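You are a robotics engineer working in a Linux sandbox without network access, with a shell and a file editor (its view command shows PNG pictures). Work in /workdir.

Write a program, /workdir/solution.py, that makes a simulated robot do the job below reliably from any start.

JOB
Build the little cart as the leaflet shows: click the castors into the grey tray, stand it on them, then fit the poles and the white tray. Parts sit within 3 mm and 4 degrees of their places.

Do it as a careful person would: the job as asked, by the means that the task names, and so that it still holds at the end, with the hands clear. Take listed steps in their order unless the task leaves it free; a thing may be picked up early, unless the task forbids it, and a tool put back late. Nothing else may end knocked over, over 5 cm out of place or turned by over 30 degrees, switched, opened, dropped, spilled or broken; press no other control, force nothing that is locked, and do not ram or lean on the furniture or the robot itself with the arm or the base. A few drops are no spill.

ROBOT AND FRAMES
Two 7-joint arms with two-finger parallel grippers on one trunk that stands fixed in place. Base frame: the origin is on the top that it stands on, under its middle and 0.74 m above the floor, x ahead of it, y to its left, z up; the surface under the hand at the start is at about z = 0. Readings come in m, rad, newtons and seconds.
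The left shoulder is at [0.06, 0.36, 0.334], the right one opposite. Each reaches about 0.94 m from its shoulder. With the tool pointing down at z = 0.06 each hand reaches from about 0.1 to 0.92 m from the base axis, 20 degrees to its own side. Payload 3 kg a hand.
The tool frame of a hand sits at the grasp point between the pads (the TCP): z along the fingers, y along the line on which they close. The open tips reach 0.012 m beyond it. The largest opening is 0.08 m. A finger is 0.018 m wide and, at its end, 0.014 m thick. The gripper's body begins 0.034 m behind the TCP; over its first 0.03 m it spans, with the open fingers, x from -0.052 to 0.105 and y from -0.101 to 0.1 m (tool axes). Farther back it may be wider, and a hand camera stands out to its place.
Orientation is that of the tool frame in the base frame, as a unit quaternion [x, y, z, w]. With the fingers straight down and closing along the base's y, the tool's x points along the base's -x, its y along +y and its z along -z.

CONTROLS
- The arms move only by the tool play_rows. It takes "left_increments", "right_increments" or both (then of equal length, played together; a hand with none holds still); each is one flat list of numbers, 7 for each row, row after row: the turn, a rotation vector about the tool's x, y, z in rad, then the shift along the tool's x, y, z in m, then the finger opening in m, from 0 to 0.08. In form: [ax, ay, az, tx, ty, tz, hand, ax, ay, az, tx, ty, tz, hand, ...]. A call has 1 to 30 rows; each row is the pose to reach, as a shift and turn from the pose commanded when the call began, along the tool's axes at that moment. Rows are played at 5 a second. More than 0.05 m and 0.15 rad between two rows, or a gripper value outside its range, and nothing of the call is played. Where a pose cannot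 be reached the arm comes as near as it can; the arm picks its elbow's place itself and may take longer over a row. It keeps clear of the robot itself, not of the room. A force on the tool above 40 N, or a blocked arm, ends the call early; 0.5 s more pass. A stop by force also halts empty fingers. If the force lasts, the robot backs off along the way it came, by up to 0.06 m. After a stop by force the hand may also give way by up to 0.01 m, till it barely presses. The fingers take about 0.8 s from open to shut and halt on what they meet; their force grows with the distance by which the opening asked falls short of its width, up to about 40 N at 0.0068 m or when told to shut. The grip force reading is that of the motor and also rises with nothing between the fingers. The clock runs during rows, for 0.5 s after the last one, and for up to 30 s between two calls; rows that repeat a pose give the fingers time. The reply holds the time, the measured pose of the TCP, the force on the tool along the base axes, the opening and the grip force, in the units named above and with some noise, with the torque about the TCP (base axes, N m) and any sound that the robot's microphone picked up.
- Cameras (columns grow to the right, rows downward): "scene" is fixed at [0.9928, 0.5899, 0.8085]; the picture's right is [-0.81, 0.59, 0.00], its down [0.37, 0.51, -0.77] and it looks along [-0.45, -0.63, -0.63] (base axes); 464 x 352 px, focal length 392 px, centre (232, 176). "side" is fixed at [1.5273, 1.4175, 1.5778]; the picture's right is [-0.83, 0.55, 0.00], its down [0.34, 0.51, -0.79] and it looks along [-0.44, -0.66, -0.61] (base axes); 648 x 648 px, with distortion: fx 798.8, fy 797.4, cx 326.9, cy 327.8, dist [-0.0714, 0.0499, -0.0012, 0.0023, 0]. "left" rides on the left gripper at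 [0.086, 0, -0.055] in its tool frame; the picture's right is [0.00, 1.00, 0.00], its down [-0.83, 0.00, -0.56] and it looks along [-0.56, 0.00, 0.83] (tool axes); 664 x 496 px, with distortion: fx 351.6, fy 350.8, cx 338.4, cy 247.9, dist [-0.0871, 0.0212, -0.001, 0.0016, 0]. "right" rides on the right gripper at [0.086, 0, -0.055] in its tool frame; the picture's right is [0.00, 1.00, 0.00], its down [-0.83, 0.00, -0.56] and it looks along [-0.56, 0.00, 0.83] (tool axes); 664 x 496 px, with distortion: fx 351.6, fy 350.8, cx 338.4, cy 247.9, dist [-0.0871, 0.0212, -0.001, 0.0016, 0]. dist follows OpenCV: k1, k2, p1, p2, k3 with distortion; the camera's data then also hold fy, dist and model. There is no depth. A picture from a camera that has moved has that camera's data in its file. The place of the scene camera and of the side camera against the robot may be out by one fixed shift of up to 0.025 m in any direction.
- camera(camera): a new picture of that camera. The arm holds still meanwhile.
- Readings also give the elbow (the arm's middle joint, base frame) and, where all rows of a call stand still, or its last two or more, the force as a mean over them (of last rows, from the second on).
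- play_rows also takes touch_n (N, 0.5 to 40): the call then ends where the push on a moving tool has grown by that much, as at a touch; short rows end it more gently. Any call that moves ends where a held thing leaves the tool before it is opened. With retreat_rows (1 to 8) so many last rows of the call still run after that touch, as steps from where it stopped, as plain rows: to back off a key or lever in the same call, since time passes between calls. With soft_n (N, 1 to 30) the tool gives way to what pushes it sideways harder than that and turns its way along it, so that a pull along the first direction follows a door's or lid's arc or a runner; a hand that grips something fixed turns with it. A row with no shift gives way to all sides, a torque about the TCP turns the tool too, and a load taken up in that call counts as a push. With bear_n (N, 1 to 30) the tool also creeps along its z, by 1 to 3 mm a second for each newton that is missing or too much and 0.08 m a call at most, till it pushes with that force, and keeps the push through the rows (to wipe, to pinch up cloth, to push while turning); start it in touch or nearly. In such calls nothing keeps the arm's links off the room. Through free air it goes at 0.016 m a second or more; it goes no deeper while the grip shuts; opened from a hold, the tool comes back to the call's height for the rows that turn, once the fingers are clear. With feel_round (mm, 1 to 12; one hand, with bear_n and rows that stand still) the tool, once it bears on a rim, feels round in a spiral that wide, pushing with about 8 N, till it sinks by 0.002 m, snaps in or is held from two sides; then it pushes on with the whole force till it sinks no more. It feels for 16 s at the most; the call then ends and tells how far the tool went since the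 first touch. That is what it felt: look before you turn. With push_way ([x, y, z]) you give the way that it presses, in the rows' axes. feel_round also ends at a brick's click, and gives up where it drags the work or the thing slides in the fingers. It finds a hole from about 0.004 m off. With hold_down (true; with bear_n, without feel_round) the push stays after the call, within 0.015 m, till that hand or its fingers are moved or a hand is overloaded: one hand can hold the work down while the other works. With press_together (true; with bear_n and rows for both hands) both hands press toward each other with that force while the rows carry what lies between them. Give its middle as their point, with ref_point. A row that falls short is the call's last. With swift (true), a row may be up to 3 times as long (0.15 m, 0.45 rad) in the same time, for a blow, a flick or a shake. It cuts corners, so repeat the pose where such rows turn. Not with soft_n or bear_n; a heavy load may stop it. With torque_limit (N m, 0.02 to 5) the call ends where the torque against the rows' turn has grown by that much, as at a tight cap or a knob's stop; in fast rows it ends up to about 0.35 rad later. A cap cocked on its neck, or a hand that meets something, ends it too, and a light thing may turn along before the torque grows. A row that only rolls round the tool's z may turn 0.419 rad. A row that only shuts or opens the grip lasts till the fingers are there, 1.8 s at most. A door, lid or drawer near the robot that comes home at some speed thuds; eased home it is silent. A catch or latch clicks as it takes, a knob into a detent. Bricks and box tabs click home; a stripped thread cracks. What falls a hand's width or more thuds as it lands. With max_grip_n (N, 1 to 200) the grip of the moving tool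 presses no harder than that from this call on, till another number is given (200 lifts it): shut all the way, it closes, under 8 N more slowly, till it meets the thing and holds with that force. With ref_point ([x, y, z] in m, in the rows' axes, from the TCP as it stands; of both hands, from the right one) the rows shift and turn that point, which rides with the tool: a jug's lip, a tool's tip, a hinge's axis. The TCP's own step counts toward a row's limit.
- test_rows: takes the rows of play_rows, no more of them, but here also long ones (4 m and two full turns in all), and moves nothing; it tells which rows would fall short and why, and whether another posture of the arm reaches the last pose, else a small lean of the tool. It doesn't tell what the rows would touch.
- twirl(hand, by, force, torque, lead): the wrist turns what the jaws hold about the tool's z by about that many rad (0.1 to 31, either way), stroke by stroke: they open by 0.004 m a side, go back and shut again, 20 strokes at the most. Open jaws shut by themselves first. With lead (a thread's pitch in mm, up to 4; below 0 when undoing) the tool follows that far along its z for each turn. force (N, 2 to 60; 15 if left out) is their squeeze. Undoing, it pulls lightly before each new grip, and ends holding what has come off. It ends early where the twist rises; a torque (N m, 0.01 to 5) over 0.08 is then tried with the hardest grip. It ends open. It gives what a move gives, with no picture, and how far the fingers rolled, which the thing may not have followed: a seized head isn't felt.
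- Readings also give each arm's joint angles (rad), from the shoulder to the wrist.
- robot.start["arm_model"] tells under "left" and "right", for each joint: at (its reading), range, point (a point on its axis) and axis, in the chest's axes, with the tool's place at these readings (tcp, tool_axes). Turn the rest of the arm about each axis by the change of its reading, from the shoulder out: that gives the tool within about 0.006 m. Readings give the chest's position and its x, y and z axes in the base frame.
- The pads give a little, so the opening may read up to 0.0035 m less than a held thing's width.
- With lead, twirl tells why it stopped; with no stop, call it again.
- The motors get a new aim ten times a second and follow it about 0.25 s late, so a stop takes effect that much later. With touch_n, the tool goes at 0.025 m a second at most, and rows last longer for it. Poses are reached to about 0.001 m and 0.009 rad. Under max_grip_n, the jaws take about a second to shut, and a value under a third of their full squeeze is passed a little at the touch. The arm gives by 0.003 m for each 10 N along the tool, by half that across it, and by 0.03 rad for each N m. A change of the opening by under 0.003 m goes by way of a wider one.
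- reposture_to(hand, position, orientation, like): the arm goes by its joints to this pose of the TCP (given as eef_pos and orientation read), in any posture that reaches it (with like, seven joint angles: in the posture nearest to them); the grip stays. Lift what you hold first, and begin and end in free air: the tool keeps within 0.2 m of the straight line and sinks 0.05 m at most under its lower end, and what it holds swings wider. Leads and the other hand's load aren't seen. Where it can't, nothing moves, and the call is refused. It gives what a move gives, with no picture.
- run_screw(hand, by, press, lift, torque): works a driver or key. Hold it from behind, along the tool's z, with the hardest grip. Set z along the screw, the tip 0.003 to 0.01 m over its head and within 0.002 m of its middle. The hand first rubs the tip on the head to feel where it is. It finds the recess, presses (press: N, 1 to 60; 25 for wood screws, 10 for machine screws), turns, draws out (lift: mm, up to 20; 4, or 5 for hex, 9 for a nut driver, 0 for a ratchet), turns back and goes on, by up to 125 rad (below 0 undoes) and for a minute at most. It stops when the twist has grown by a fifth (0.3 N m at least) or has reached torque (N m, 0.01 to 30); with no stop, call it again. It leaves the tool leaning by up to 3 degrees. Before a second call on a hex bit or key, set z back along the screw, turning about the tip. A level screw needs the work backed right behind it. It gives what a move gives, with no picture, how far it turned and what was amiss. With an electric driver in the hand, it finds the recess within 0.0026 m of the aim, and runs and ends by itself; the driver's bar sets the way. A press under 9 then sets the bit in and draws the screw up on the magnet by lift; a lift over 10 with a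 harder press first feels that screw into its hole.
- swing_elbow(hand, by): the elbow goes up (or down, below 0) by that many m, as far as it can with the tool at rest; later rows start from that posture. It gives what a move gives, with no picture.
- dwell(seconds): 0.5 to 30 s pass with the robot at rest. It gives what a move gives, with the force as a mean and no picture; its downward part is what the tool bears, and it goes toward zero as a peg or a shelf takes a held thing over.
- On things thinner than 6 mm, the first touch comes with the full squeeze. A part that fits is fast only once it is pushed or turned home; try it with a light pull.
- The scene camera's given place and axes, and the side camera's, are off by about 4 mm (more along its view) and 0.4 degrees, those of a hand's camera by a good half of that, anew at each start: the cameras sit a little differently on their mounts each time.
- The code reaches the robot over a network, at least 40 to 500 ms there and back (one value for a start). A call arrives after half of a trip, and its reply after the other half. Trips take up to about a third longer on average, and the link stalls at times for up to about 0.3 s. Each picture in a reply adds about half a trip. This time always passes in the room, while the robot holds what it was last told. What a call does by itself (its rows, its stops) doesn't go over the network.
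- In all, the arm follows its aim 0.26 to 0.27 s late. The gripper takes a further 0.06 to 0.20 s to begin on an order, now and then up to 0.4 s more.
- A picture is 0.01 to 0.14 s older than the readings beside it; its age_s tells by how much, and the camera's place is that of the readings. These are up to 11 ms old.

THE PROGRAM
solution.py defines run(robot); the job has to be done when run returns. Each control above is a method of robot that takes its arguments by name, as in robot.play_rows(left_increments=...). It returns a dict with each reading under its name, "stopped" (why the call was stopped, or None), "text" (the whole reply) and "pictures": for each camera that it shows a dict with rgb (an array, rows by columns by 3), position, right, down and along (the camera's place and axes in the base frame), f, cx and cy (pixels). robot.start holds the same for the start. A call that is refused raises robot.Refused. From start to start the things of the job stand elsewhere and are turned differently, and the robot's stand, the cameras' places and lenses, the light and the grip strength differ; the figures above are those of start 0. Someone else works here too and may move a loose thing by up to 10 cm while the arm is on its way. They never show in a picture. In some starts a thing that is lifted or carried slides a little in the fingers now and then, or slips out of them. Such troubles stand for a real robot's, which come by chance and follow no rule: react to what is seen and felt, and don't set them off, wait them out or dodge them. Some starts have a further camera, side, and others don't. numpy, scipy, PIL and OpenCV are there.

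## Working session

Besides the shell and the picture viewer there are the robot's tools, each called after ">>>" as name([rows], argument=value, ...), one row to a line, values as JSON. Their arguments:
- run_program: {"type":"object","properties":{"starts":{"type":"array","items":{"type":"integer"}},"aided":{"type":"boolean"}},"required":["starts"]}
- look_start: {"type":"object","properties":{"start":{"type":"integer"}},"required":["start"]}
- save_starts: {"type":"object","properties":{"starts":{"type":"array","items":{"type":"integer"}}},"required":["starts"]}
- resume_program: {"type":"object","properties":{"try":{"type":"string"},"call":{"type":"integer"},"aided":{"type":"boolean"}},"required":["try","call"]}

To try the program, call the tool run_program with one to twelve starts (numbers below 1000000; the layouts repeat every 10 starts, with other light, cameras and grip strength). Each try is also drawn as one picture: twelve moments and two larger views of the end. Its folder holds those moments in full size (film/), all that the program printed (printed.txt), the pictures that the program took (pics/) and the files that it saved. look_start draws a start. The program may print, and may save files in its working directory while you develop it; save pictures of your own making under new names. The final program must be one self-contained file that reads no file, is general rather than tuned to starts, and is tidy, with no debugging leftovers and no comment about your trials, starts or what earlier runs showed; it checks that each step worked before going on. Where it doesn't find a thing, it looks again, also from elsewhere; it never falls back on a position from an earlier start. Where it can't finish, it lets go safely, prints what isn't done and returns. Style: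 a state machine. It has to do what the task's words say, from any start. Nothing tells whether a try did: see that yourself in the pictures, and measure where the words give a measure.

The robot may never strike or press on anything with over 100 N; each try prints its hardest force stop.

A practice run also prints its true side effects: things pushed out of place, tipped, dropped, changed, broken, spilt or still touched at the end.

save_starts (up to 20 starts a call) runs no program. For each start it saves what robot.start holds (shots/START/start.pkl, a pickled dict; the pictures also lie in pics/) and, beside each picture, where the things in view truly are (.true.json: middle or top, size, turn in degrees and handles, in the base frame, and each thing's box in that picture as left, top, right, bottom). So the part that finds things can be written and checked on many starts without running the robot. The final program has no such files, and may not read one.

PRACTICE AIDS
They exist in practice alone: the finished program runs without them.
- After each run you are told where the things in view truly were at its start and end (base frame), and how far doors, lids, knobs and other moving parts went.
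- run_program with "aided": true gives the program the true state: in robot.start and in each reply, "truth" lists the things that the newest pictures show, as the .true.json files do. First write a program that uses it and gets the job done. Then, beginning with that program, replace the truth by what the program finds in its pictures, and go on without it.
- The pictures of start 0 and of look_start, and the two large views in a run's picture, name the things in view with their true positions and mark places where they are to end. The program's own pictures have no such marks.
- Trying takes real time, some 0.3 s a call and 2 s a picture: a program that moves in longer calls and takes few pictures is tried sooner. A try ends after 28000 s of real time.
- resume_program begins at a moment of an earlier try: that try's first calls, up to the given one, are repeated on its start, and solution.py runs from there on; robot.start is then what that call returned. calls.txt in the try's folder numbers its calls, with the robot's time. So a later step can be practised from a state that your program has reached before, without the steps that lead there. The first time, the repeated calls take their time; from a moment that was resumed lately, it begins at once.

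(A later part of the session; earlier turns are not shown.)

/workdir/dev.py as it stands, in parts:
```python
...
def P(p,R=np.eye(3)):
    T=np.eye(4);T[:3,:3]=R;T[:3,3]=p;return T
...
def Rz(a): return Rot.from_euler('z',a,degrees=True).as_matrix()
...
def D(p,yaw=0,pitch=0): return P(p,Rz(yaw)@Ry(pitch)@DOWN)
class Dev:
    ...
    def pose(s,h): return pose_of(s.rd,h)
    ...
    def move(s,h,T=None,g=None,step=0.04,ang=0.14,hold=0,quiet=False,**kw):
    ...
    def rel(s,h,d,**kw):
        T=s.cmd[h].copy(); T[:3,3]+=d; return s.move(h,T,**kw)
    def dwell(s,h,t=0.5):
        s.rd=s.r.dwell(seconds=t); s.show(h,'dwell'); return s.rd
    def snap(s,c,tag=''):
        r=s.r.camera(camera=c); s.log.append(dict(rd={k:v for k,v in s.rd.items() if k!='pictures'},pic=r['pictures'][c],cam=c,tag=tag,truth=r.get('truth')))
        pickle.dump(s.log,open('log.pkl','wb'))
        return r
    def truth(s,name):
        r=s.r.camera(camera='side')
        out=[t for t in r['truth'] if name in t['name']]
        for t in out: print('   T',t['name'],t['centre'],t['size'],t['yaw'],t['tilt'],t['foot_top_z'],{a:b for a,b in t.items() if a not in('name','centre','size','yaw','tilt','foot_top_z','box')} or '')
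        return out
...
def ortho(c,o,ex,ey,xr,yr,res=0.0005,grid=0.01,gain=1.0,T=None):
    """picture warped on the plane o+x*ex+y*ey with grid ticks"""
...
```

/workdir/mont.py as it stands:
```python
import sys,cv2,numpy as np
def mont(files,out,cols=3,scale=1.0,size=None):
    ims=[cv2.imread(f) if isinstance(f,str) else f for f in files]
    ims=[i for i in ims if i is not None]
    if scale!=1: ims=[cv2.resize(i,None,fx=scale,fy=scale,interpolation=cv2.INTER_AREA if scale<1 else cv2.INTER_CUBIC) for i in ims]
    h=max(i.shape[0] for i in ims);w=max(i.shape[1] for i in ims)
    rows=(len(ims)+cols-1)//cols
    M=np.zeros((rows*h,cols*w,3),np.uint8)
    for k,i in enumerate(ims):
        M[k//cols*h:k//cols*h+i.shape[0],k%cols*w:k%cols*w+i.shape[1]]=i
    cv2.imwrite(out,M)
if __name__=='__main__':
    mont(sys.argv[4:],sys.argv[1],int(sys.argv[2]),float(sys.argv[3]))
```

View /workdir/v/a.png

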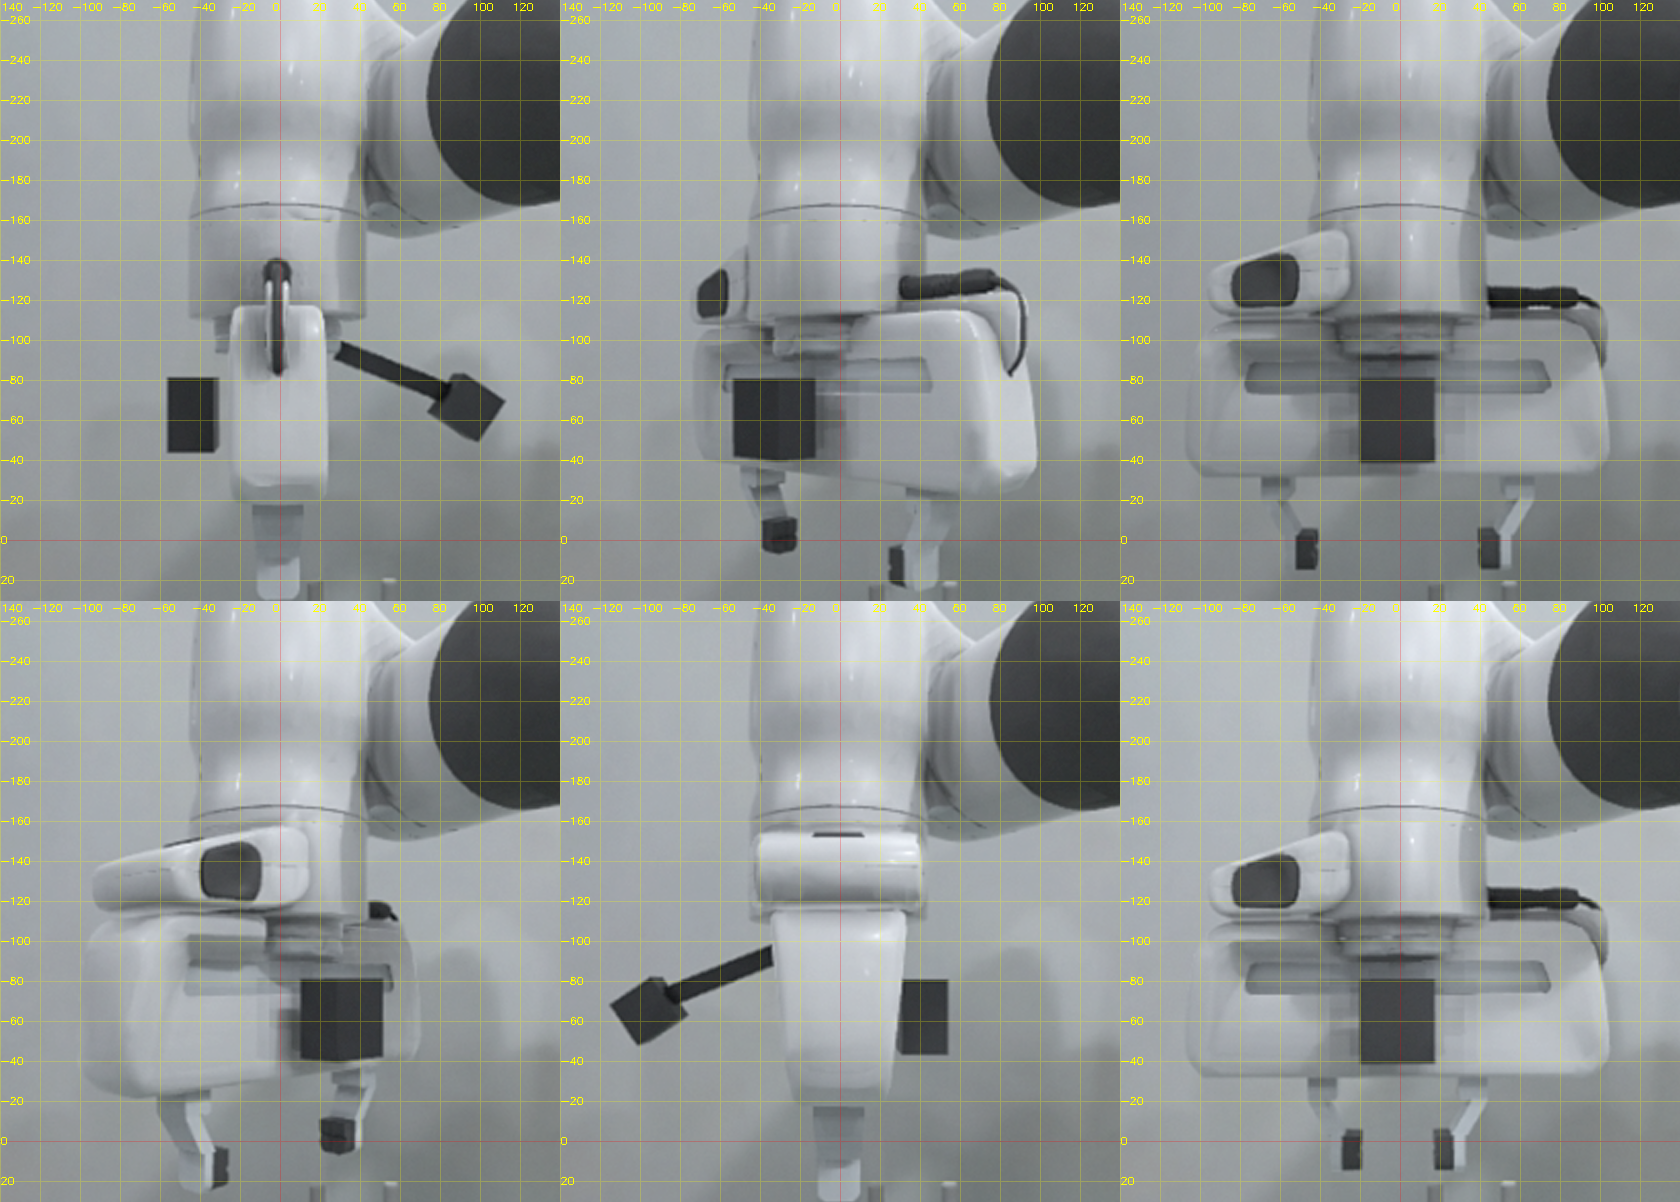

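View /workdir/v/b.png

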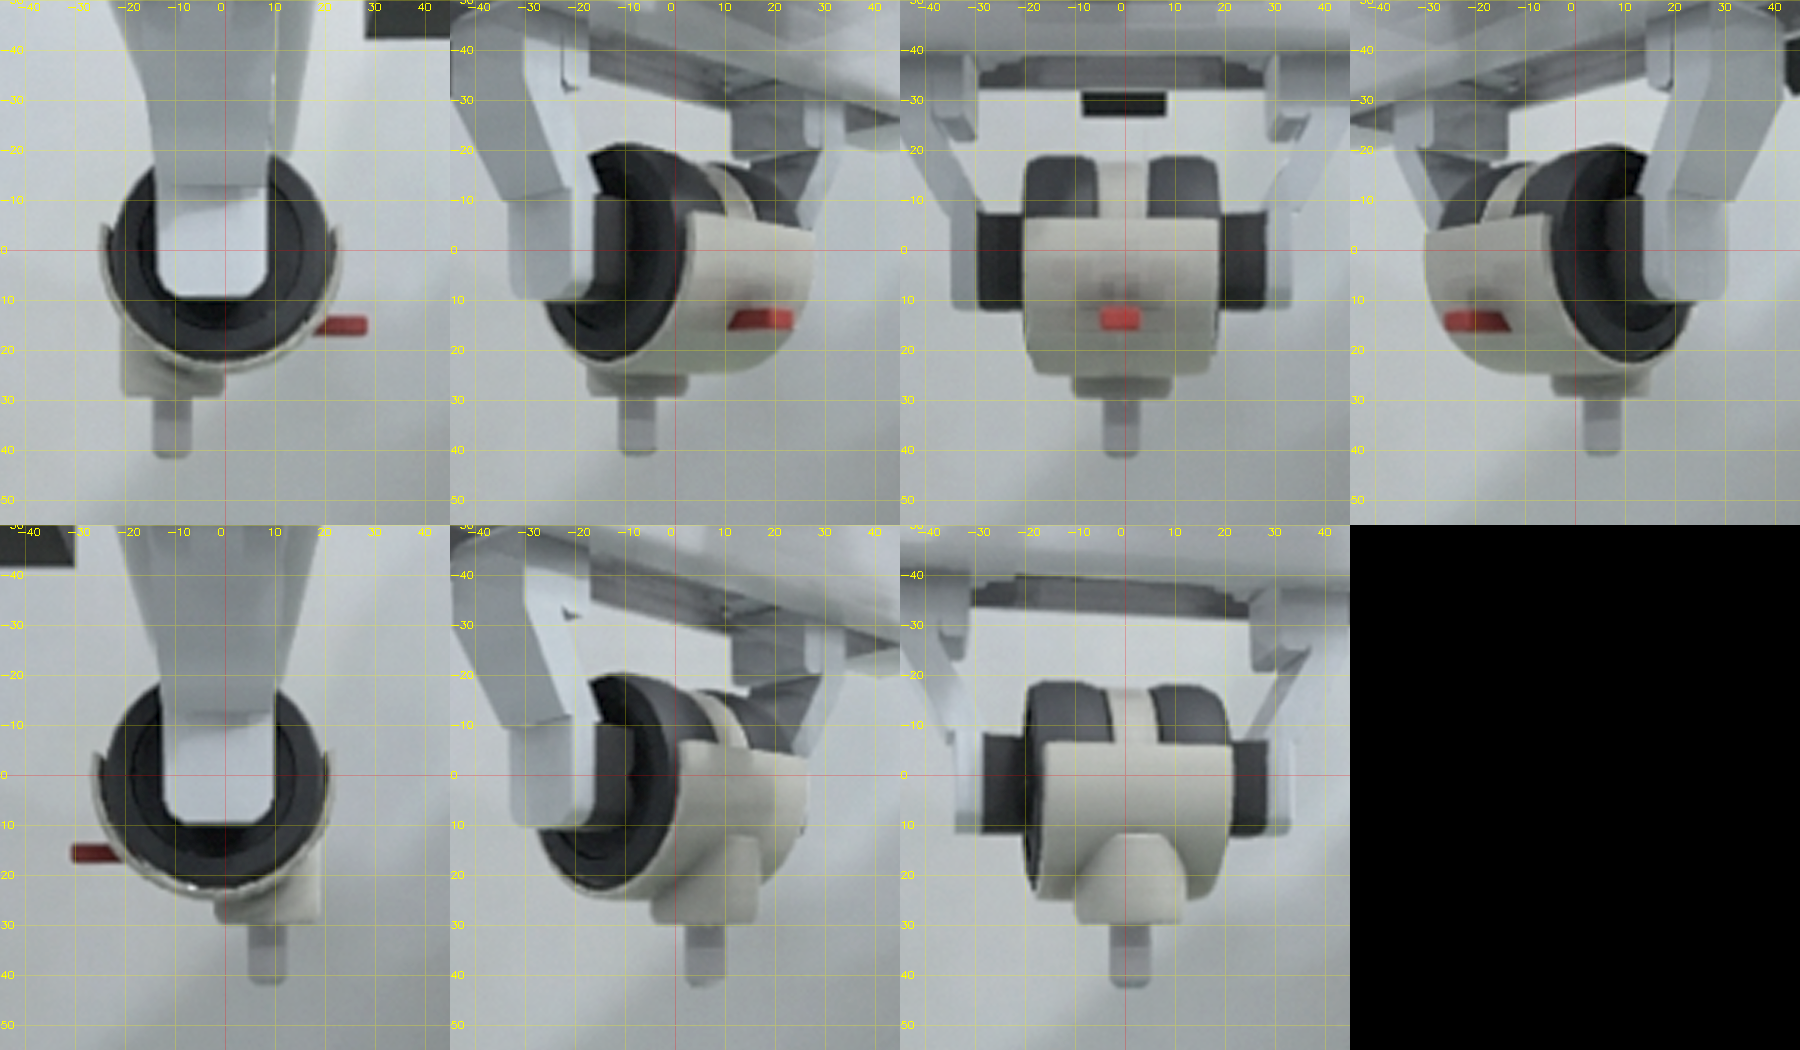

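View /workdir/v/c.png

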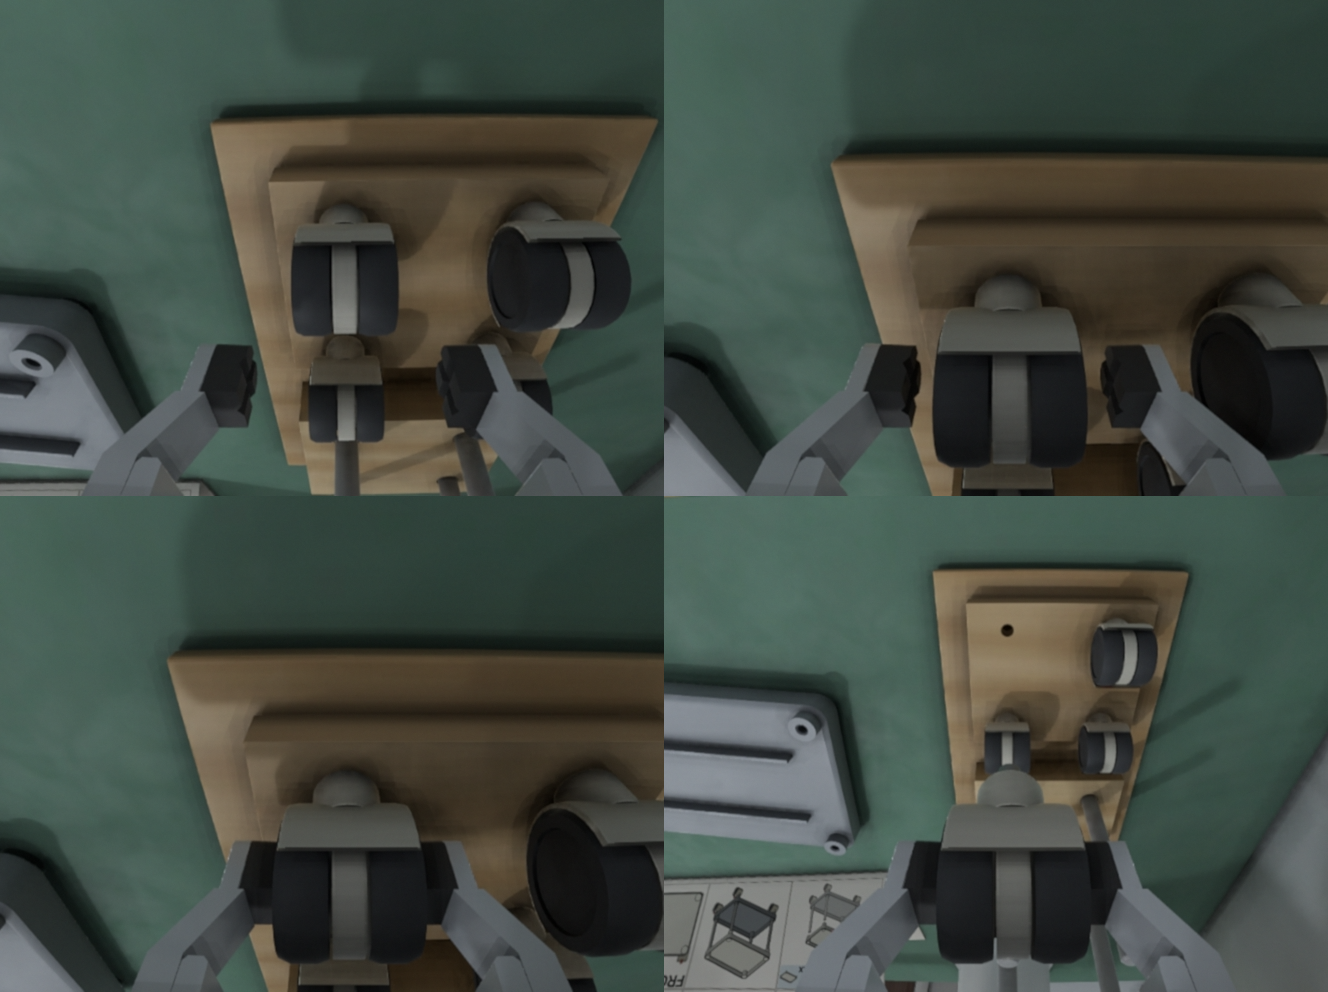

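```bash
cd /workdir && python3 - <<'E'
from dev import *
from mont import mont
log=pickle.load(open('runs/003_start0/log.pkl','rb'))
c=log[0][1]['pictures']['left']
a=np.radians(84); ex=[np.cos(a),np.sin(a),0]; ey=[np.sin(a),-np.cos(a),0]
i1=ortho(c,[0.459,-0.073,0.042],ex,ey,(-0.16,0.16),(-0.11,0.11),res=0.00033,gain=1.3)
c=log[5][1]['pictures']['left']
a=np.radians(114); ex=[np.cos(a),np.sin(a),0]; ey=[np.sin(a),-np.cos(a),0]
i2=ortho(c,[0.488,0.26,0.041],ex,ey,(-0.16,0.16),(-0.11,0.11),res=0.00033,gain=1.3)
c=log[4][1]['pictures']['left']
a=np.radians(84); ex=[np.cos(a),np.sin(a),0]; ey=[np.sin(a),-np.cos(a),0]
i3=ortho(c,[0.459,-0.073,0.042],ex,ey,(0.06,0.16),(0.02,0.11),res=0.00015,gain=1.3)
log=pickle.load(open('runs/004_start2/log.pkl','rb'))
c=[l for l in log if l['tag']=='lifted'][0]['pic']
i4=ortho(c,[0.51,-0.403,0.024],[0,1,0],[1,0,0],(-0.12,0.12),(-0.02,0.18),res=0.0003,gain=1.3)
mont([i1,i2,i3,i4],'v/a.png',2)
E
```

```text
(no output)
```

View /workdir/v/a.png

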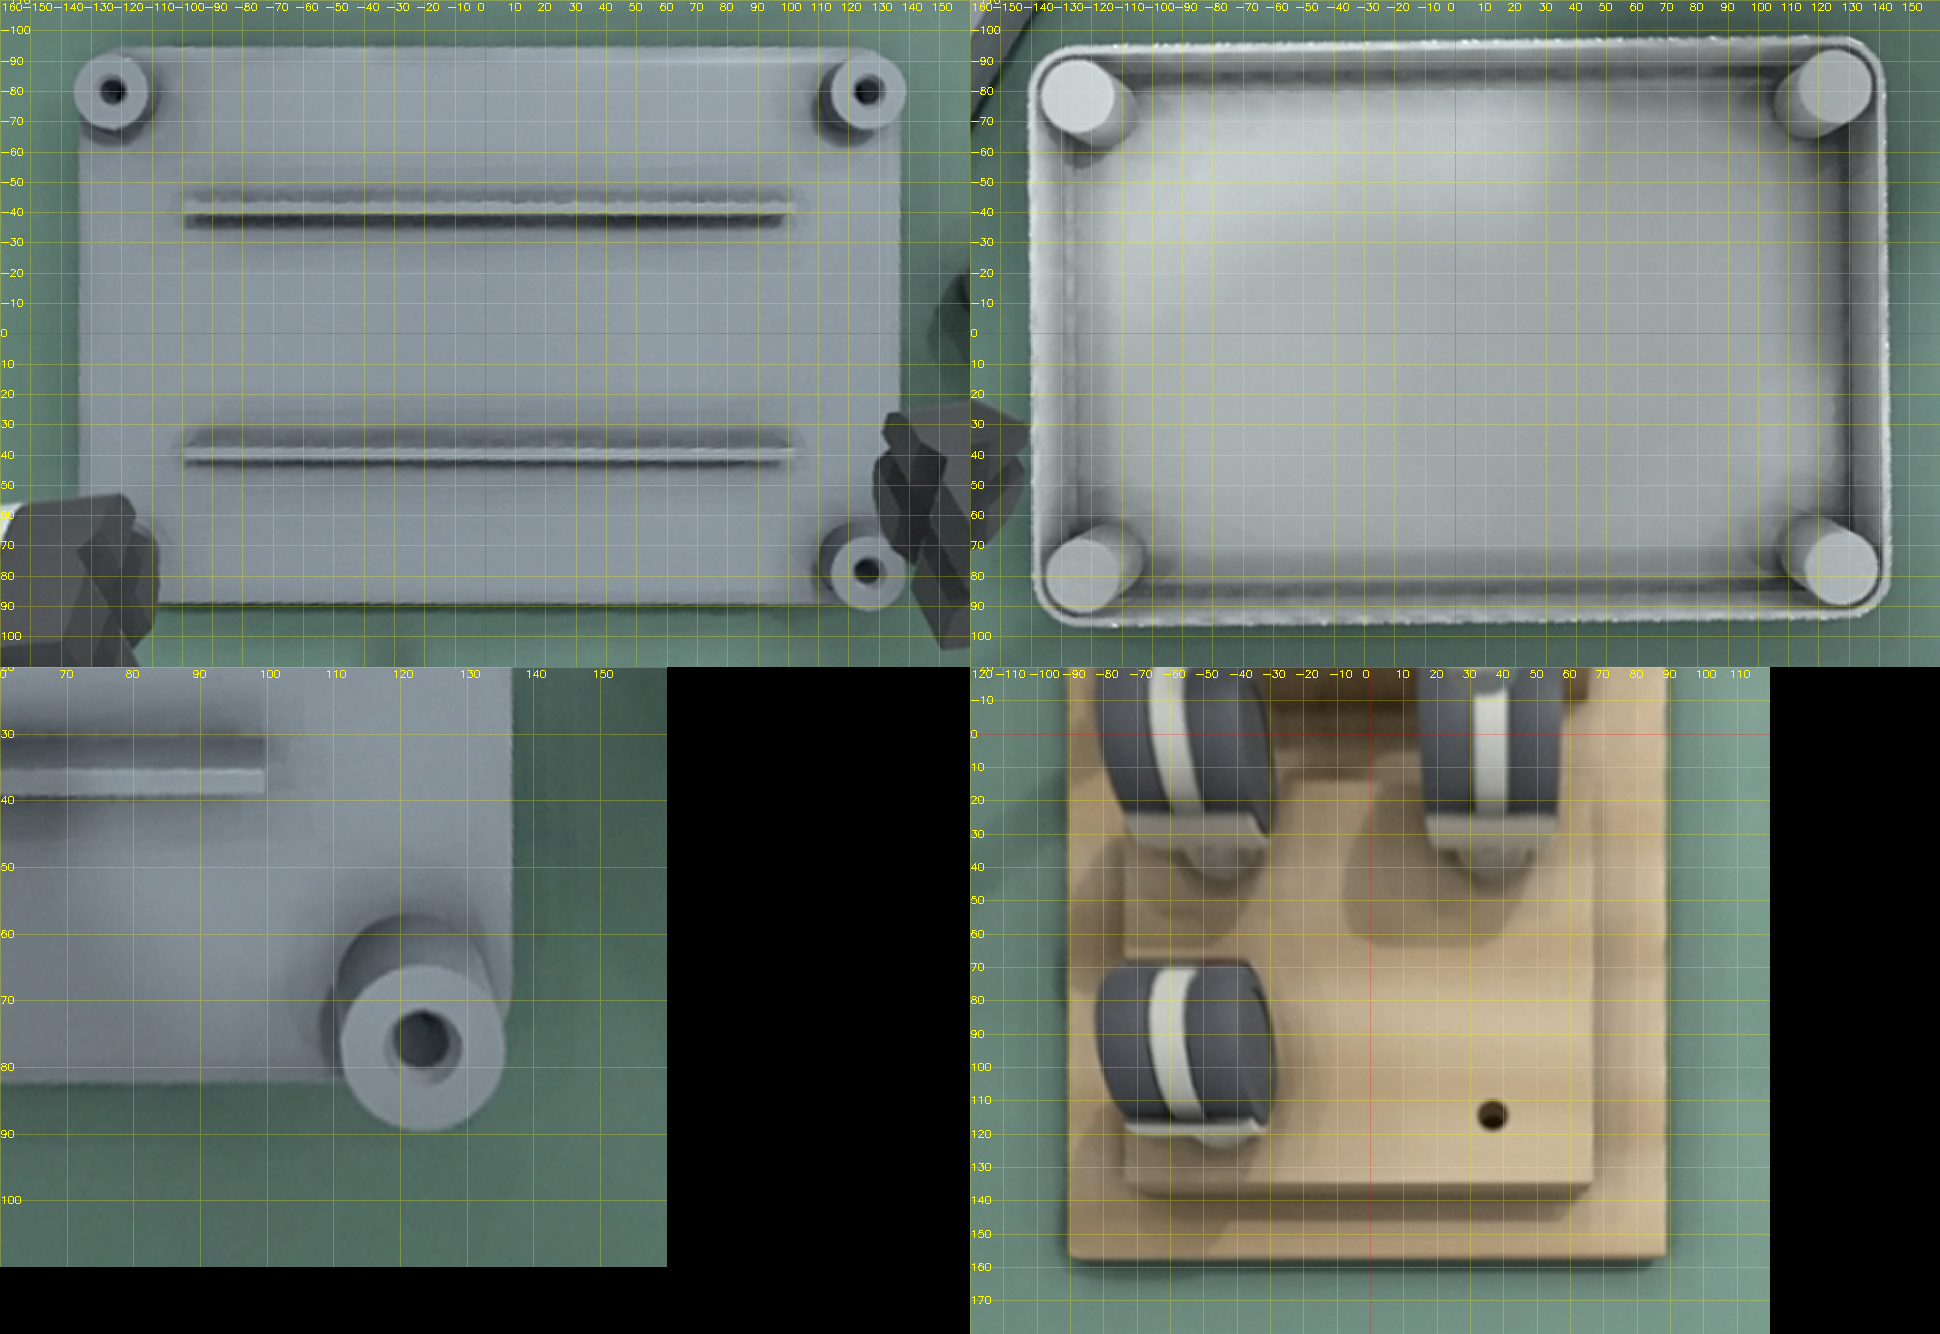

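```bash
cd /workdir
cat > solution.py <<'E'
import sys; sys.path.insert(0,'/workdir')
from dev import *
def run(robot):
    d=Dev(robot)
    d.move('left',D([0.45,0.3,0.35],0),quiet=True)
    c=np.array([0.483,-0.058,0]);yaw=84
    def hole(i,j): return c+Rz(yaw)@[0.124*i,0.079*j,0]
    h='right'
    d.move(h,D([0.6,-0.4,0.3],90),quiet=True)
    for k,(src,ij,dy) in enumerate([((0.615,-0.363),(-1,-1),0),((0.615,-0.443),(1,-1),-40)]):
        d.move(h,D([*src,0.25],179),g=0.056,quiet=True)
        d.move(h,D([*src,0.09],180),quiet=True)
        d.move(h,D([*src,0.054],180),step=0.01,hold=2)
        d.move(h,g=0.0,hold=2)
        d.rel(h,[0,0,0.03],step=0.005,quiet=True)
        d.rel(h,[0,0,0.1],quiet=True)
        y=180+yaw-90+dy
        p=hole(*ij)-Rz(y-180)@[0.01,0,0]
        d.move(h,D(p+[0,0,0.16],y),quiet=True)
        d.move(h,D(p+[0,0,0.10],y),hold=2); d.snap(h,'over')
        d.move(h,D(p+[0,0,0.086],y),hold=2); d.snap(h,'over')
        for i in range(20):
            r=d.rel(h,[0,0,-0.001],hold=2)
            if r[h+'_wrist_force'][2]>30 or r['stopped']: break
        d.truth('castor')
        d.snap(h,'in')
        d.move(h,g=0.056,hold=2)
        d.rel(h,[0,0,0.05]); d.snap(h,'after');d.truth('castor')
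        d.rel(h,[0,0,0.1])
E
```

```text
(no output)
```

>>> run_program(starts=[2], aided=true)

```text
start 2: the program ran to its end; ended at 116 s after 78 calls; force stops 0; side effects: none; picture: runs/005_start2/film.png
truly, at the start (base frame, m): grey cart tray middle [0.483, -0.058, 0.021], turned 84.0 degrees; cart pole middle [0.465, -0.443, 0.099], turned 0.0 degrees; cart pole middle [0.465, -0.363, 0.099], turned 0.0 degrees; cart pole middle [0.395, -0.443, 0.099], turned 0.0 degrees; cart pole middle [0.395, -0.363, 0.099], turned 0.0 degrees; white cart tray middle [0.567, 0.244, 0.021], turned 4.0 degrees; castor middle [0.615, -0.443, 0.043], turned 90.0 degrees; castor middle [0.615, -0.363, 0.043], turned 90.0 degrees; castor middle [0.535, -0.443, 0.043], turned 90.0 degrees; castor middle [0.535, -0.363, 0.043], turned 90.0 degrees; cart parts board middle [0.51, -0.403, 0.02], turned 90.0 degrees
truly, at the end (base frame, m): grey cart tray middle [0.484, -0.06, 0.021], turned 84.0 degrees; cart pole middle [0.465, -0.443, 0.099], turned 0.0 degrees; cart pole middle [0.465, -0.363, 0.099], turned 0.0 degrees; cart pole middle [0.395, -0.443, 0.099], turned 0.0 degrees; cart pole middle [0.395, -0.363, 0.099], turned 0.0 degrees; white cart tray middle [0.567, 0.244, 0.021], turned 4.0 degrees; castor middle [0.604, 0.095, 0.018], turned -104.0 degrees; castor middle [0.539, -0.189, 0.06], turned 84.0 degrees; castor middle [0.535, -0.443, 0.043], turned 90.0 degrees; castor middle [0.535, -0.363, 0.043], turned 90.0 degrees; cart leaflet middle [0.181, -0.009, 0.133], turned 96.0 degrees
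0.06] g 0.0355 27.9 q [0.57, 0.69, 0.13, 1.75, -0.13, 0.71, -1.56] 
 right 99.6 None p [0.5691, 0.0662, 0.0822] e [ -0.3  -2.4 -10.2] [2. 4. 3.] F [-3.3, -1.6, 20.9] [-0.24, -0.01, -0.02] g 0.0355 28.0 q [0.58, 0.69, 0.13, 1.75, -0.13, 0.71, -1.56] 
 right 101.1 None p [0.5692, 0.0664, 0.0823] e [ -0.4  -2.7 -11.3] [3. 3. 3.] F [-2.7, -2.0, 21.0] [-0.2, -0.02, 0.0] g 0.0355 28.4 q [0.58, 0.69, 0.13, 1.75, -0.13, 0.71, -1.56] 
 right 102.6 None p [0.5694, 0.0666, 0.0822] e [ -0.4  -2.9 -12.2] [2. 6. 3.] F [-3.6, -1.7, 23.4] [-0.23, 0.03, -0.02] g 0.0355 28.1 q [0.58, 0.69, 0.13, 1.75, -0.14, 0.71, -1.56] 
 right 104.0 None p [0.5694, 0.0671, 0.0823] e [ -0.8  -3.3 -13.3] [2. 6. 3.] F [-4.4, -2.4, 25.8] [-0.31, 0.0, -0.05] g 0.0355 28.2 q [0.58, 0.69, 0.13, 1.74, -0.14, 0.71, -1.55] 
 right 105.5 None p [0.5695, 0.0674, 0.082] e [ -0.9  -3.6 -14. ] [6. 4. 3.] F [-4.1, 0.1, 26.1] [-0.21, 0.01, -0.04] g 0.0355 28.2 q [0.58, 0.69, 0.13, 1.75, -0.14, 0.71, -1.56] 
 right 106.9 None p [0.5692, 0.0681, 0.0812] e [ -1.6  -3.8 -14.2] [6. 4. 3.] F [-5.5, 0.8, 25.2] [-0.16, 0.05, -0.07] g 0.0355 27.9 q [0.58, 0.69, 0.13, 1.75, -0.14, 0.71, -1.55] 
 right 108.4 None p [0.5696, 0.0683, 0.0811] e [ -1.5  -4.3 -15.1] [6. 4. 3.] F [-6.1, 0.8, 28.0] [-0.21, 0.05, -0.04] g 0.0355 27.8 q [0.58, 0.7, 0.13, 1.74, -0.14, 0.71, -1.55] 
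   T castor [0.569, 0.069, 0.071] [0.036, 0.041, 0.059] 44.0 4 [0.04, 0.102] 
   T castor [0.539, -0.189, 0.06] [0.036, 0.041, 0.059] 84.0 0 [0.03, 0.089] 
   T castor [0.535, -0.443, 0.043] [0.036, 0.041, 0.059] 90.0 0 [0.013, 0.072] 
   T castor [0.535, -0.363, 0.043] [0.036, 0.041, 0.059] 90.0 0 [0.013, 0.072] 
 right 112.1 None p [0.5695, 0.0683, 0.0813] e [ -1.6  -4.2 -15.3] [6. 4. 3.] F [-0.2, -0.1, 0.5] [-0.01, 0.04, -0.02] g 0.0556 0.1 q [0.58, 0.69, 0.14, 1.75, -0.14, 0.7, -1.55] 
 right 113.4 None p [0.5672, 0.063, 0.1159] e [0.6 1.1 0.1] [-1.  3.  1.] F [0.6, -0.6, 0.5] [0.01, 0.02, -0.02] g 0.0556 0.1 q [0.56, 0.62, 0.15, 1.77, -0.13, 0.76, -1.56] 
   T castor [0.604, 0.095, 0.018] [0.036, 0.041, 0.059] -104.0 90 [0.0, 0.036] 
   T castor [0.539, -0.189, 0.06] [0.036, 0.041, 0.059] 84.0 0 [0.03, 0.089] 
   T castor [0.535, -0.443, 0.043] [0.036, 0.041, 0.059] 90.0 0 [0.013, 0.072] 
   T castor [0.535, -0.363, 0.043] [0.036, 0.041, 0.059] 90.0 0 [0.013, 0.072] 
 right 115.8 None p [0.5669, 0.0644, 0.2154] e [-0.6  0.4  0.6] [-1.  3.  0.] F [-0.3, 0.5, -0.3] [-0.01, -0.01, 0.01] g 0.0556 0.0 q [0.54, 0.47, 0.18, 1.74, -0.1, 0.95, -1.58]
```

```bash
cd /workdir && cat $(ls -d runs/* | tail -1)/printed.txt | sed 's/ q \[[^]]*\]//' | grep -v "0.043\]" | cut -c1-250
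```

```text
 right 13.1 None p [0.6149, -0.3623, 0.0541] e [-0.1 -0.7 -0.1] [ 0.  4. -2.] F [-0.9, -0.2, -1.0] [0.0, 0.03, -0.01] g 0.0561 0.0 
 right 15.0 None p [0.6149, -0.3623, 0.0542] e [-0.1 -0.7 -0.2] [ 0.  4. -2.] F [-0.1, 0.3, -0.3] [-0.02, -0.01, 0.0] g 0.0354 27.4 
 right 22.0 None p [0.5368, -0.189, 0.1003] e [-1.8  0.7 -0.3] [ 2. -0. -3.] F [0.3, -0.4, 0.1] [0.02, 0.02, -0.01] g 0.0354 27.8 
 right 23.9 None p [0.5383, -0.1888, 0.0854] e [-0.3  0.3  0.6] [ 2. -0. -3.] F [0.5, 0.0, -0.2] [0.03, -0.03, 0.04] g 0.0354 28.3 
 right 25.9 None p [0.5389, -0.188, 0.0843] e [ 0.2 -0.6  0.7] [ 2. -0. -3.] F [0.0, -0.3, -1.2] [-0.01, 0.01, -0.03] g 0.0354 28.3 
 right 27.3 None p [0.5389, -0.188, 0.0843] e [ 0.2 -0.6 -0.3] [ 2. -0. -3.] F [0.1, 0.2, 0.1] [0.01, -0.02, 0.02] g 0.0354 27.7 
 right 28.8 None p [0.5396, -0.1889, 0.083] e [ 1.   0.3 -0. ] [ 2. -0. -3.] F [0.5, 1.1, 0.0] [-0.02, -0.02, -0.02] g 0.0354 27.8 
 right 30.2 None p [0.5396, -0.1886, 0.082] e [ 0.9 -0.  -0. ] [ 4. -0. -3.] F [-0.8, 0.0, 0.9] [0.02, -0.01, -0.02] g 0.0354 27.9 
 right 31.7 None p [0.5392, -0.1891, 0.0814] e [ 0.6  0.5 -0.4] [ 4. -0. -3.] F [-0.9, 1.7, 1.0] [0.05, -0.01, -0.01] g 0.0354 27.9 
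 right 33.1 None p [0.539, -0.1887, 0.0804] e [ 0.4  0.1 -0.4] [ 4. -0. -3.] F [-0.7, 1.0, 1.4] [0.02, 0.01, 0.03] g 0.0354 28.2 
 right 34.6 None p [0.5384, -0.1887, 0.0792] e [-0.2  0.2 -0.2] [ 2. -0. -3.] F [0.4, -0.2, -0.7] [0.01, 0.03, -0.05] g 0.0354 28.1 
 right 36.0 None p [0.5387, -0.1885, 0.0783] e [ 0.  -0.  -0.3] [ 2. -0. -3.] F [0.2, 0.2, 0.1] [0.02, 0.03, 0.02] g 0.0354 27.5 
 right 37.5 None p [0.5387, -0.1885, 0.0771] e [ 0.  -0.  -0.1] [ 2. -0. -3.] F [-0.4, 0.8, 0.0] [0.02, -0.03, 0.01] g 0.0354 27.7 
 right 38.9 None p [0.5389, -0.1888, 0.0761] e [ 0.3  0.2 -0.1] [ 2. -0. -3.] F [0.4, -0.3, 0.2] [-0.02, -0.01, 0.04] g 0.0354 28.1 
 right 40.4 None p [0.5388, -0.1887, 0.075] e [ 0.2  0.2 -0. ] [ 2. -0. -3.] F [0.1, -0.1, -0.4] [0.02, 0.0, 0.06] g 0.0354 27.7 
 right 41.8 None p [0.5392, -0.1885, 0.0737] e [ 0.5 -0.1  0.3] [ 2. -0. -3.] F [0.3, 0.6, -0.4] [0.01, -0.03, -0.01] g 0.0354 28.1 
 right 43.3 None p [0.5392, -0.1885, 0.0737] e [ 0.5 -0.1 -0.7] [ 2. -0. -3.] F [0.3, -0.5, -0.2] [-0.04, 0.01, 0.02] g 0.0354 28.3 
 right 44.7 None p [0.5389, -0.1884, 0.0726] e [ 0.2 -0.2 -0.6] [ 2. -0. -3.] F [0.2, -0.5, -0.1] [0.0, -0.04, 0.0] g 0.0354 28.3 
 right 46.2 None p [0.5389, -0.1883, 0.0724] e [ 0.2 -0.3 -1.4] [ 2. -0. -3.] F [-0.8, 0.5, 2.9] [0.01, 0.0, -0.02] g 0.0354 27.9 
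 right 47.6 None p [0.5394, -0.1889, 0.0712] e [ 0.8  0.3 -1.2] [ 4. -2. -3.] F [-0.8, -0.3, 3.6] [0.05, 0.03, 0.02] g 0.0354 28.3 ['heard: snap']
 right 49.1 None p [0.5394, -0.1889, 0.0712] e [ 0.8  0.3 -2.2] [ 4. -2. -3.] F [-1.5, -1.0, 5.3] [0.05, 0.06, 0.0] g 0.0354 28.0 
 right 50.5 None p [0.5394, -0.1889, 0.0712] e [ 0.8  0.3 -3.2] [ 4. -0. -3.] F [-1.1, -2.1, 6.8] [-0.01, 0.09, 0.08] g 0.0354 27.7 
 right 52.0 None p [0.5394, -0.1889, 0.0712] e [ 0.8  0.3 -4.2] [ 4. -0. -3.] F [-1.1, -1.4, 10.1] [-0.01, 0.08, 0.01] g 0.0354 27.9 
 right 53.4 None p [0.5394, -0.1889, 0.0712] e [ 0.8  0.3 -5.2] [ 4. -0. -3.] F [-2.7, -2.7, 13.3] [0.05, 0.07, 0.0] g 0.0354 28.1 
   T castor [0.539, -0.189, 0.06] [0.036, 0.041, 0.059] 84.0 0 [0.03, 0.089] 
 right 56.6 None p [0.5393, -0.1888, 0.0712] e [ 0.7  0.2 -5.2] [ 4. -0. -3.] F [0.9, 0.0, -0.3] [0.0, 0.04, 0.02] g 0.0554 0.0 
 right 57.9 None p [0.5384, -0.1879, 0.1149] e [-0.3 -0.6  1.1] [ 4. -0. -3.] F [0.3, 0.0, 0.1] [0.03, 0.03, -0.01] g 0.0554 0.1 
   T castor [0.539, -0.189, 0.06] [0.036, 0.041, 0.059] 84.0 0 [0.03, 0.089] 
 right 60.4 None p [0.5386, -0.1876, 0.2175] e [-0.2 -0.9 -1.5] [ 4. -0. -3.] F [0.8, 0.6, -0.2] [0.01, 0.01, 0.03] g 0.0554 0.1 
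 right 66.6 None p [0.6158, -0.442, 0.0537] e [ 0.8 -1.   0.3] [ 2. -0. -0.] F [0.3, -1.1, 0.5] [-0.02, 0.02, 0.01] g 0.0554 0.0 
 right 68.2 None p [0.6158, -0.442, 0.0538] e [ 0.8 -1.   0.2] [ 2. -0. -0.] F [-0.3, 0.0, 0.2] [-0.02, 0.02, 0.02] g 0.0355 28.5 
 right 76.8 None p [0.5677, 0.0652, 0.1007] e [-0.6 -0.7 -0.7] [ 5. -4.  0.] F [0.3, 0.3, -0.4] [-0.02, -0.02, -0.01] g 0.0355 28.7 
 right 78.8 None p [0.5674, 0.0648, 0.087] e [-0.5 -0.2 -1. ] [ 5. -4.  0.] F [-0.2, 0.0, -0.5] [0.02, -0.02, 0.01] g 0.0355 28.2 
 right 80.8 None p [0.5674, 0.0649, 0.0857] e [-0.6 -0.3 -0.7] [ 5. -4.  0.] F [0.6, -0.8, 0.5] [-0.03, -0.02, 0.01] g 0.0355 28.5 
 right 82.2 None p [0.5675, 0.0651, 0.0849] e [-0.7 -0.5 -0.9] [ 5. -4.  0.] F [0.3, -0.2, -1.4] [0.01, -0.01, -0.01] g 0.0355 28.3 
 right 83.7 None p [0.5675, 0.0647, 0.0833] e [-0.4 -0.2 -0.3] [ 5. -4.  0.] F [0.5, 0.2, -1.2] [-0.02, -0.06, 0.0] g 0.0355 28.2 
 right 85.1 None p [0.5676, 0.065, 0.0827] e [-0.5 -0.5 -0.7] [ 5. -4.  0.] F [-1.0, 0.1, 2.3] [0.0, -0.03, -0.02] g 0.0355 27.6 
 right 86.6 None p [0.5677, 0.0651, 0.0827] e [-0.5 -0.7 -1.7] [ 4. -2.  1.] F [-1.5, -0.7, 4.4] [-0.03, 0.01, -0.03] g 0.0355 27.6 
 right 88.0 None p [0.5678, 0.0653, 0.0827] e [-0.6 -0.9 -2.7] [ 4. -2.  1.] F [-1.6, -0.7, 6.7] [-0.09, 0.02, -0.02] g 0.0355 28.2 
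 right 89.5 None p [0.5679, 0.0655, 0.0827] e [-0.7 -1.1 -3.7] [1. 2. 1.] F [-0.3, -0.4, 7.3] [-0.03, -0.05, -0.02] g 0.0355 27.9 
 right 91.0 None p [0.5679, 0.0655, 0.0827] e [-0.7 -1.1 -4.7] [ 2. -1.  1.] F [0.1, 0.3, 8.2] [-0.01, -0.05, -0.02] g 0.0355 28.2 
 right 92.4 None p [0.5679, 0.0655, 0.0826] e [-0.7 -1.1 -5.6] [1. 2. 1.] F [-1.1, -0.3, 10.4] [-0.08, -0.03, -0.03] g 0.0355 28.2 
 right 93.9 None p [0.5681, 0.0656, 0.0825] e [-0.6 -1.3 -6.5] [0. 0. 1.] F [-3.1, -0.4, 14.4] [-0.1, 0.05, -0.03] g 0.0355 27.6 
 right 95.3 None p [0.5686, 0.0658, 0.0823] e [-0.4 -1.8 -7.3] [-2.  1.  3.] F [-3.6, -0.7, 15.5] [-0.09, 0.09, -0.06] g 0.0355 27.9 
 right 96.8 None p [0.5689, 0.066, 0.0823] e [-0.3 -2.2 -8.3] [-1.  3.  3.] F [-5.2, -1.9, 17.3] [-0.2, 0.06, -0.03] g 0.0355 27.3 
 right 98.2 None p [0.5691, 0.0661, 0.0823] e [-0.3 -2.4 -9.3] [1. 2. 3.] F [-3.7, -1.8, 18.1] [-0.14, 0.02, -0.06] g 0.0355 27.9 
 right 99.6 None p [0.5691, 0.0662, 0.0822] e [ -0.3  -2.4 -10.2] [2. 4. 3.] F [-3.3, -1.6, 20.9] [-0.24, -0.01, -0.02] g 0.0355 28.0 
 right 101.1 None p [0.5692, 0.0664, 0.0823] e [ -0.4  -2.7 -11.3] [3. 3. 3.] F [-2.7, -2.0, 21.0] [-0.2, -0.02, 0.0] g 0.0355 28.4 
 right 102.6 None p [0.5694, 0.0666, 0.0822] e [ -0.4  -2.9 -12.2] [2. 6. 3.] F [-3.6, -1.7, 23.4] [-0.23, 0.03, -0.02] g 0.0355 28.1 
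 right 104.0 None p [0.5694, 0.0671, 0.0823] e [ -0.8  -3.3 -13.3] [2. 6. 3.] F [-4.4, -2.4, 25.8] [-0.31, 0.0, -0.05] g 0.0355 28.2 
 right 105.5 None p [0.5695, 0.0674, 0.082] e [ -0.9  -3.6 -14. ] [6. 4. 3.] F [-4.1, 0.1, 26.1] [-0.21, 0.01, -0.04] g 0.0355 28.2 
 right 106.9 None p [0.5692, 0.0681, 0.0812] e [ -1.6  -3.8 -14.2] [6. 4. 3.] F [-5.5, 0.8, 25.2] [-0.16, 0.05, -0.07] g 0.0355 27.9 
 right 108.4 None p [0.5696, 0.0683, 0.0811] e [ -1.5  -4.3 -15.1] [6. 4. 3.] F [-6.1, 0.8, 28.0] [-0.21, 0.05, -0.04] g 0.0355 27.8 
   T castor [0.569, 0.069, 0.071] [0.036, 0.041, 0.059] 44.0 4 [0.04, 0.102] 
   T castor [0.539, -0.189, 0.06] [0.036, 0.041, 0.059] 84.0 0 [0.03, 0.089] 
 right 112.1 None p [0.5695, 0.0683, 0.0813] e [ -1.6  -4.2 -15.3] [6. 4. 3.] F [-0.2, -0.1, 0.5] [-0.01, 0.04, -0.02] g 0.0556 0.1 
 right 113.4 None p [0.5672, 0.063, 0.1159] e [0.6 1.1 0.1] [-1.  3.  1.] F [0.6, -0.6, 0.5] [0.01, 0.02, -0.02] g 0.0556 0.1 
   T castor [0.604, 0.095, 0.018] [0.036, 0.041, 0.059] -104.0 90 [0.0, 0.036] 
   T castor [0.539, -0.189, 0.06] [0.036, 0.041, 0.059] 84.0 0 [0.03, 0.089] 
 right 115.8 None p [0.5669, 0.0644, 0.2154] e [-0.6  0.4  0.6] [-1.  3.  0.] F [-0.3, 0.5, -0.3] [-0.01, -0.01, 0.01] g 0.0556 0.0 
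```

```bash
cd /workdir && cat > last.sh <<'E'
cat $(ls -d /workdir/runs/* | tail -${1:-1} | head -1)/printed.txt | sed 's/ q \[[^]]*\]//' | cut -c1-330
E
cat > solution.py <<'E'
import sys; sys.path.insert(0,'/workdir')
from dev import *
def run(robot):
    d=Dev(robot)
    d.move('left',D([0.45,0.3,0.35],0),quiet=True)
    c=np.array([0.483,-0.058,0]);yaw=84
    def hole(i,j): return c+Rz(yaw)@[0.124*i,0.079*j,0]
    h='right'
    d.move(h,D([0.6,-0.4,0.3],90),quiet=True)
    for k,(src,ij,dy) in enumerate([((0.615,-0.363),(-1,-1),-40),((0.615,-0.443),(1,-1),0),((0.535,-0.443),(1,1),0),((0.535,-0.363),(-1,1),0)]):
        d.move(h,D([src[0]+0.02,src[1],0.25],179),g=0.056,quiet=True)
        d.move(h,D([src[0]+0.005,src[1],0.09],180),quiet=True)
        d.move(h,D([src[0]+0.005,src[1],0.054],180),step=0.01,hold=2,quiet=True)
        d.move(h,g=0.0,hold=2,quiet=True)
        d.rel(h,[0,0,0.03],step=0.005,quiet=True)
        d.rel(h,[0.02,0,0.17],quiet=True)
        y=180+yaw-90+dy
        p=hole(*ij)-Rz(y-180)@[0.005,0,0]
        d.move(h,D(p+[0,0,0.2],y),quiet=True)
        d.move(h,D(p+[0,0,0.10],y),hold=2,quiet=True); d.snap(h,'over')
        d.move(h,D(p+[0,0,0.085],y),hold=2)
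        d.move(h,hold=2,bear_n=12,feel_round=4)
        if k==0:
            d.truth('castor')
            T=d.pose(h)
            for a in (10,20,30,40):
                d.move(h,P(p*0+hole(*ij))@P([0,0,0],Rz(a))@P(-hole(*ij))@T,hold=2,ang=0.05,torque_limit=0.4)
                if d.rd['stopped']:break
        d.move(h,g=0.056,hold=2,quiet=True)
        d.rel(h,[0,0,0.15],quiet=True)
    d.truth('castor');d.truth('grey')
    d.dwell(h,3)
    p=c+Rz(yaw)@[0,-0.04,0]
    d.move(h,D(p+[0,0,0.2],yaw),g=0.03)
    d.move(h,D(p+[0,0,0.06],yaw))
    d.dwell(h,3)
    d.move(h,D(p+[0,0,0.035],yaw),touch_n=3,step=0.003)
    d.rel(h,[0,0,0.001],hold=2)
    d.move(h,g=0,hold=3)
    d.rel(h,[0,0,0.05],step=0.005)
    d.dwell(h,3)
    d.truth('grey')
    d.rel(h,[0,0,-0.05],step=0.005,touch_n=5)
    d.move(h,g=0.03,hold=3)
    d.rel(h,[0,0,0.1])
E
```

```text
(no output)
```

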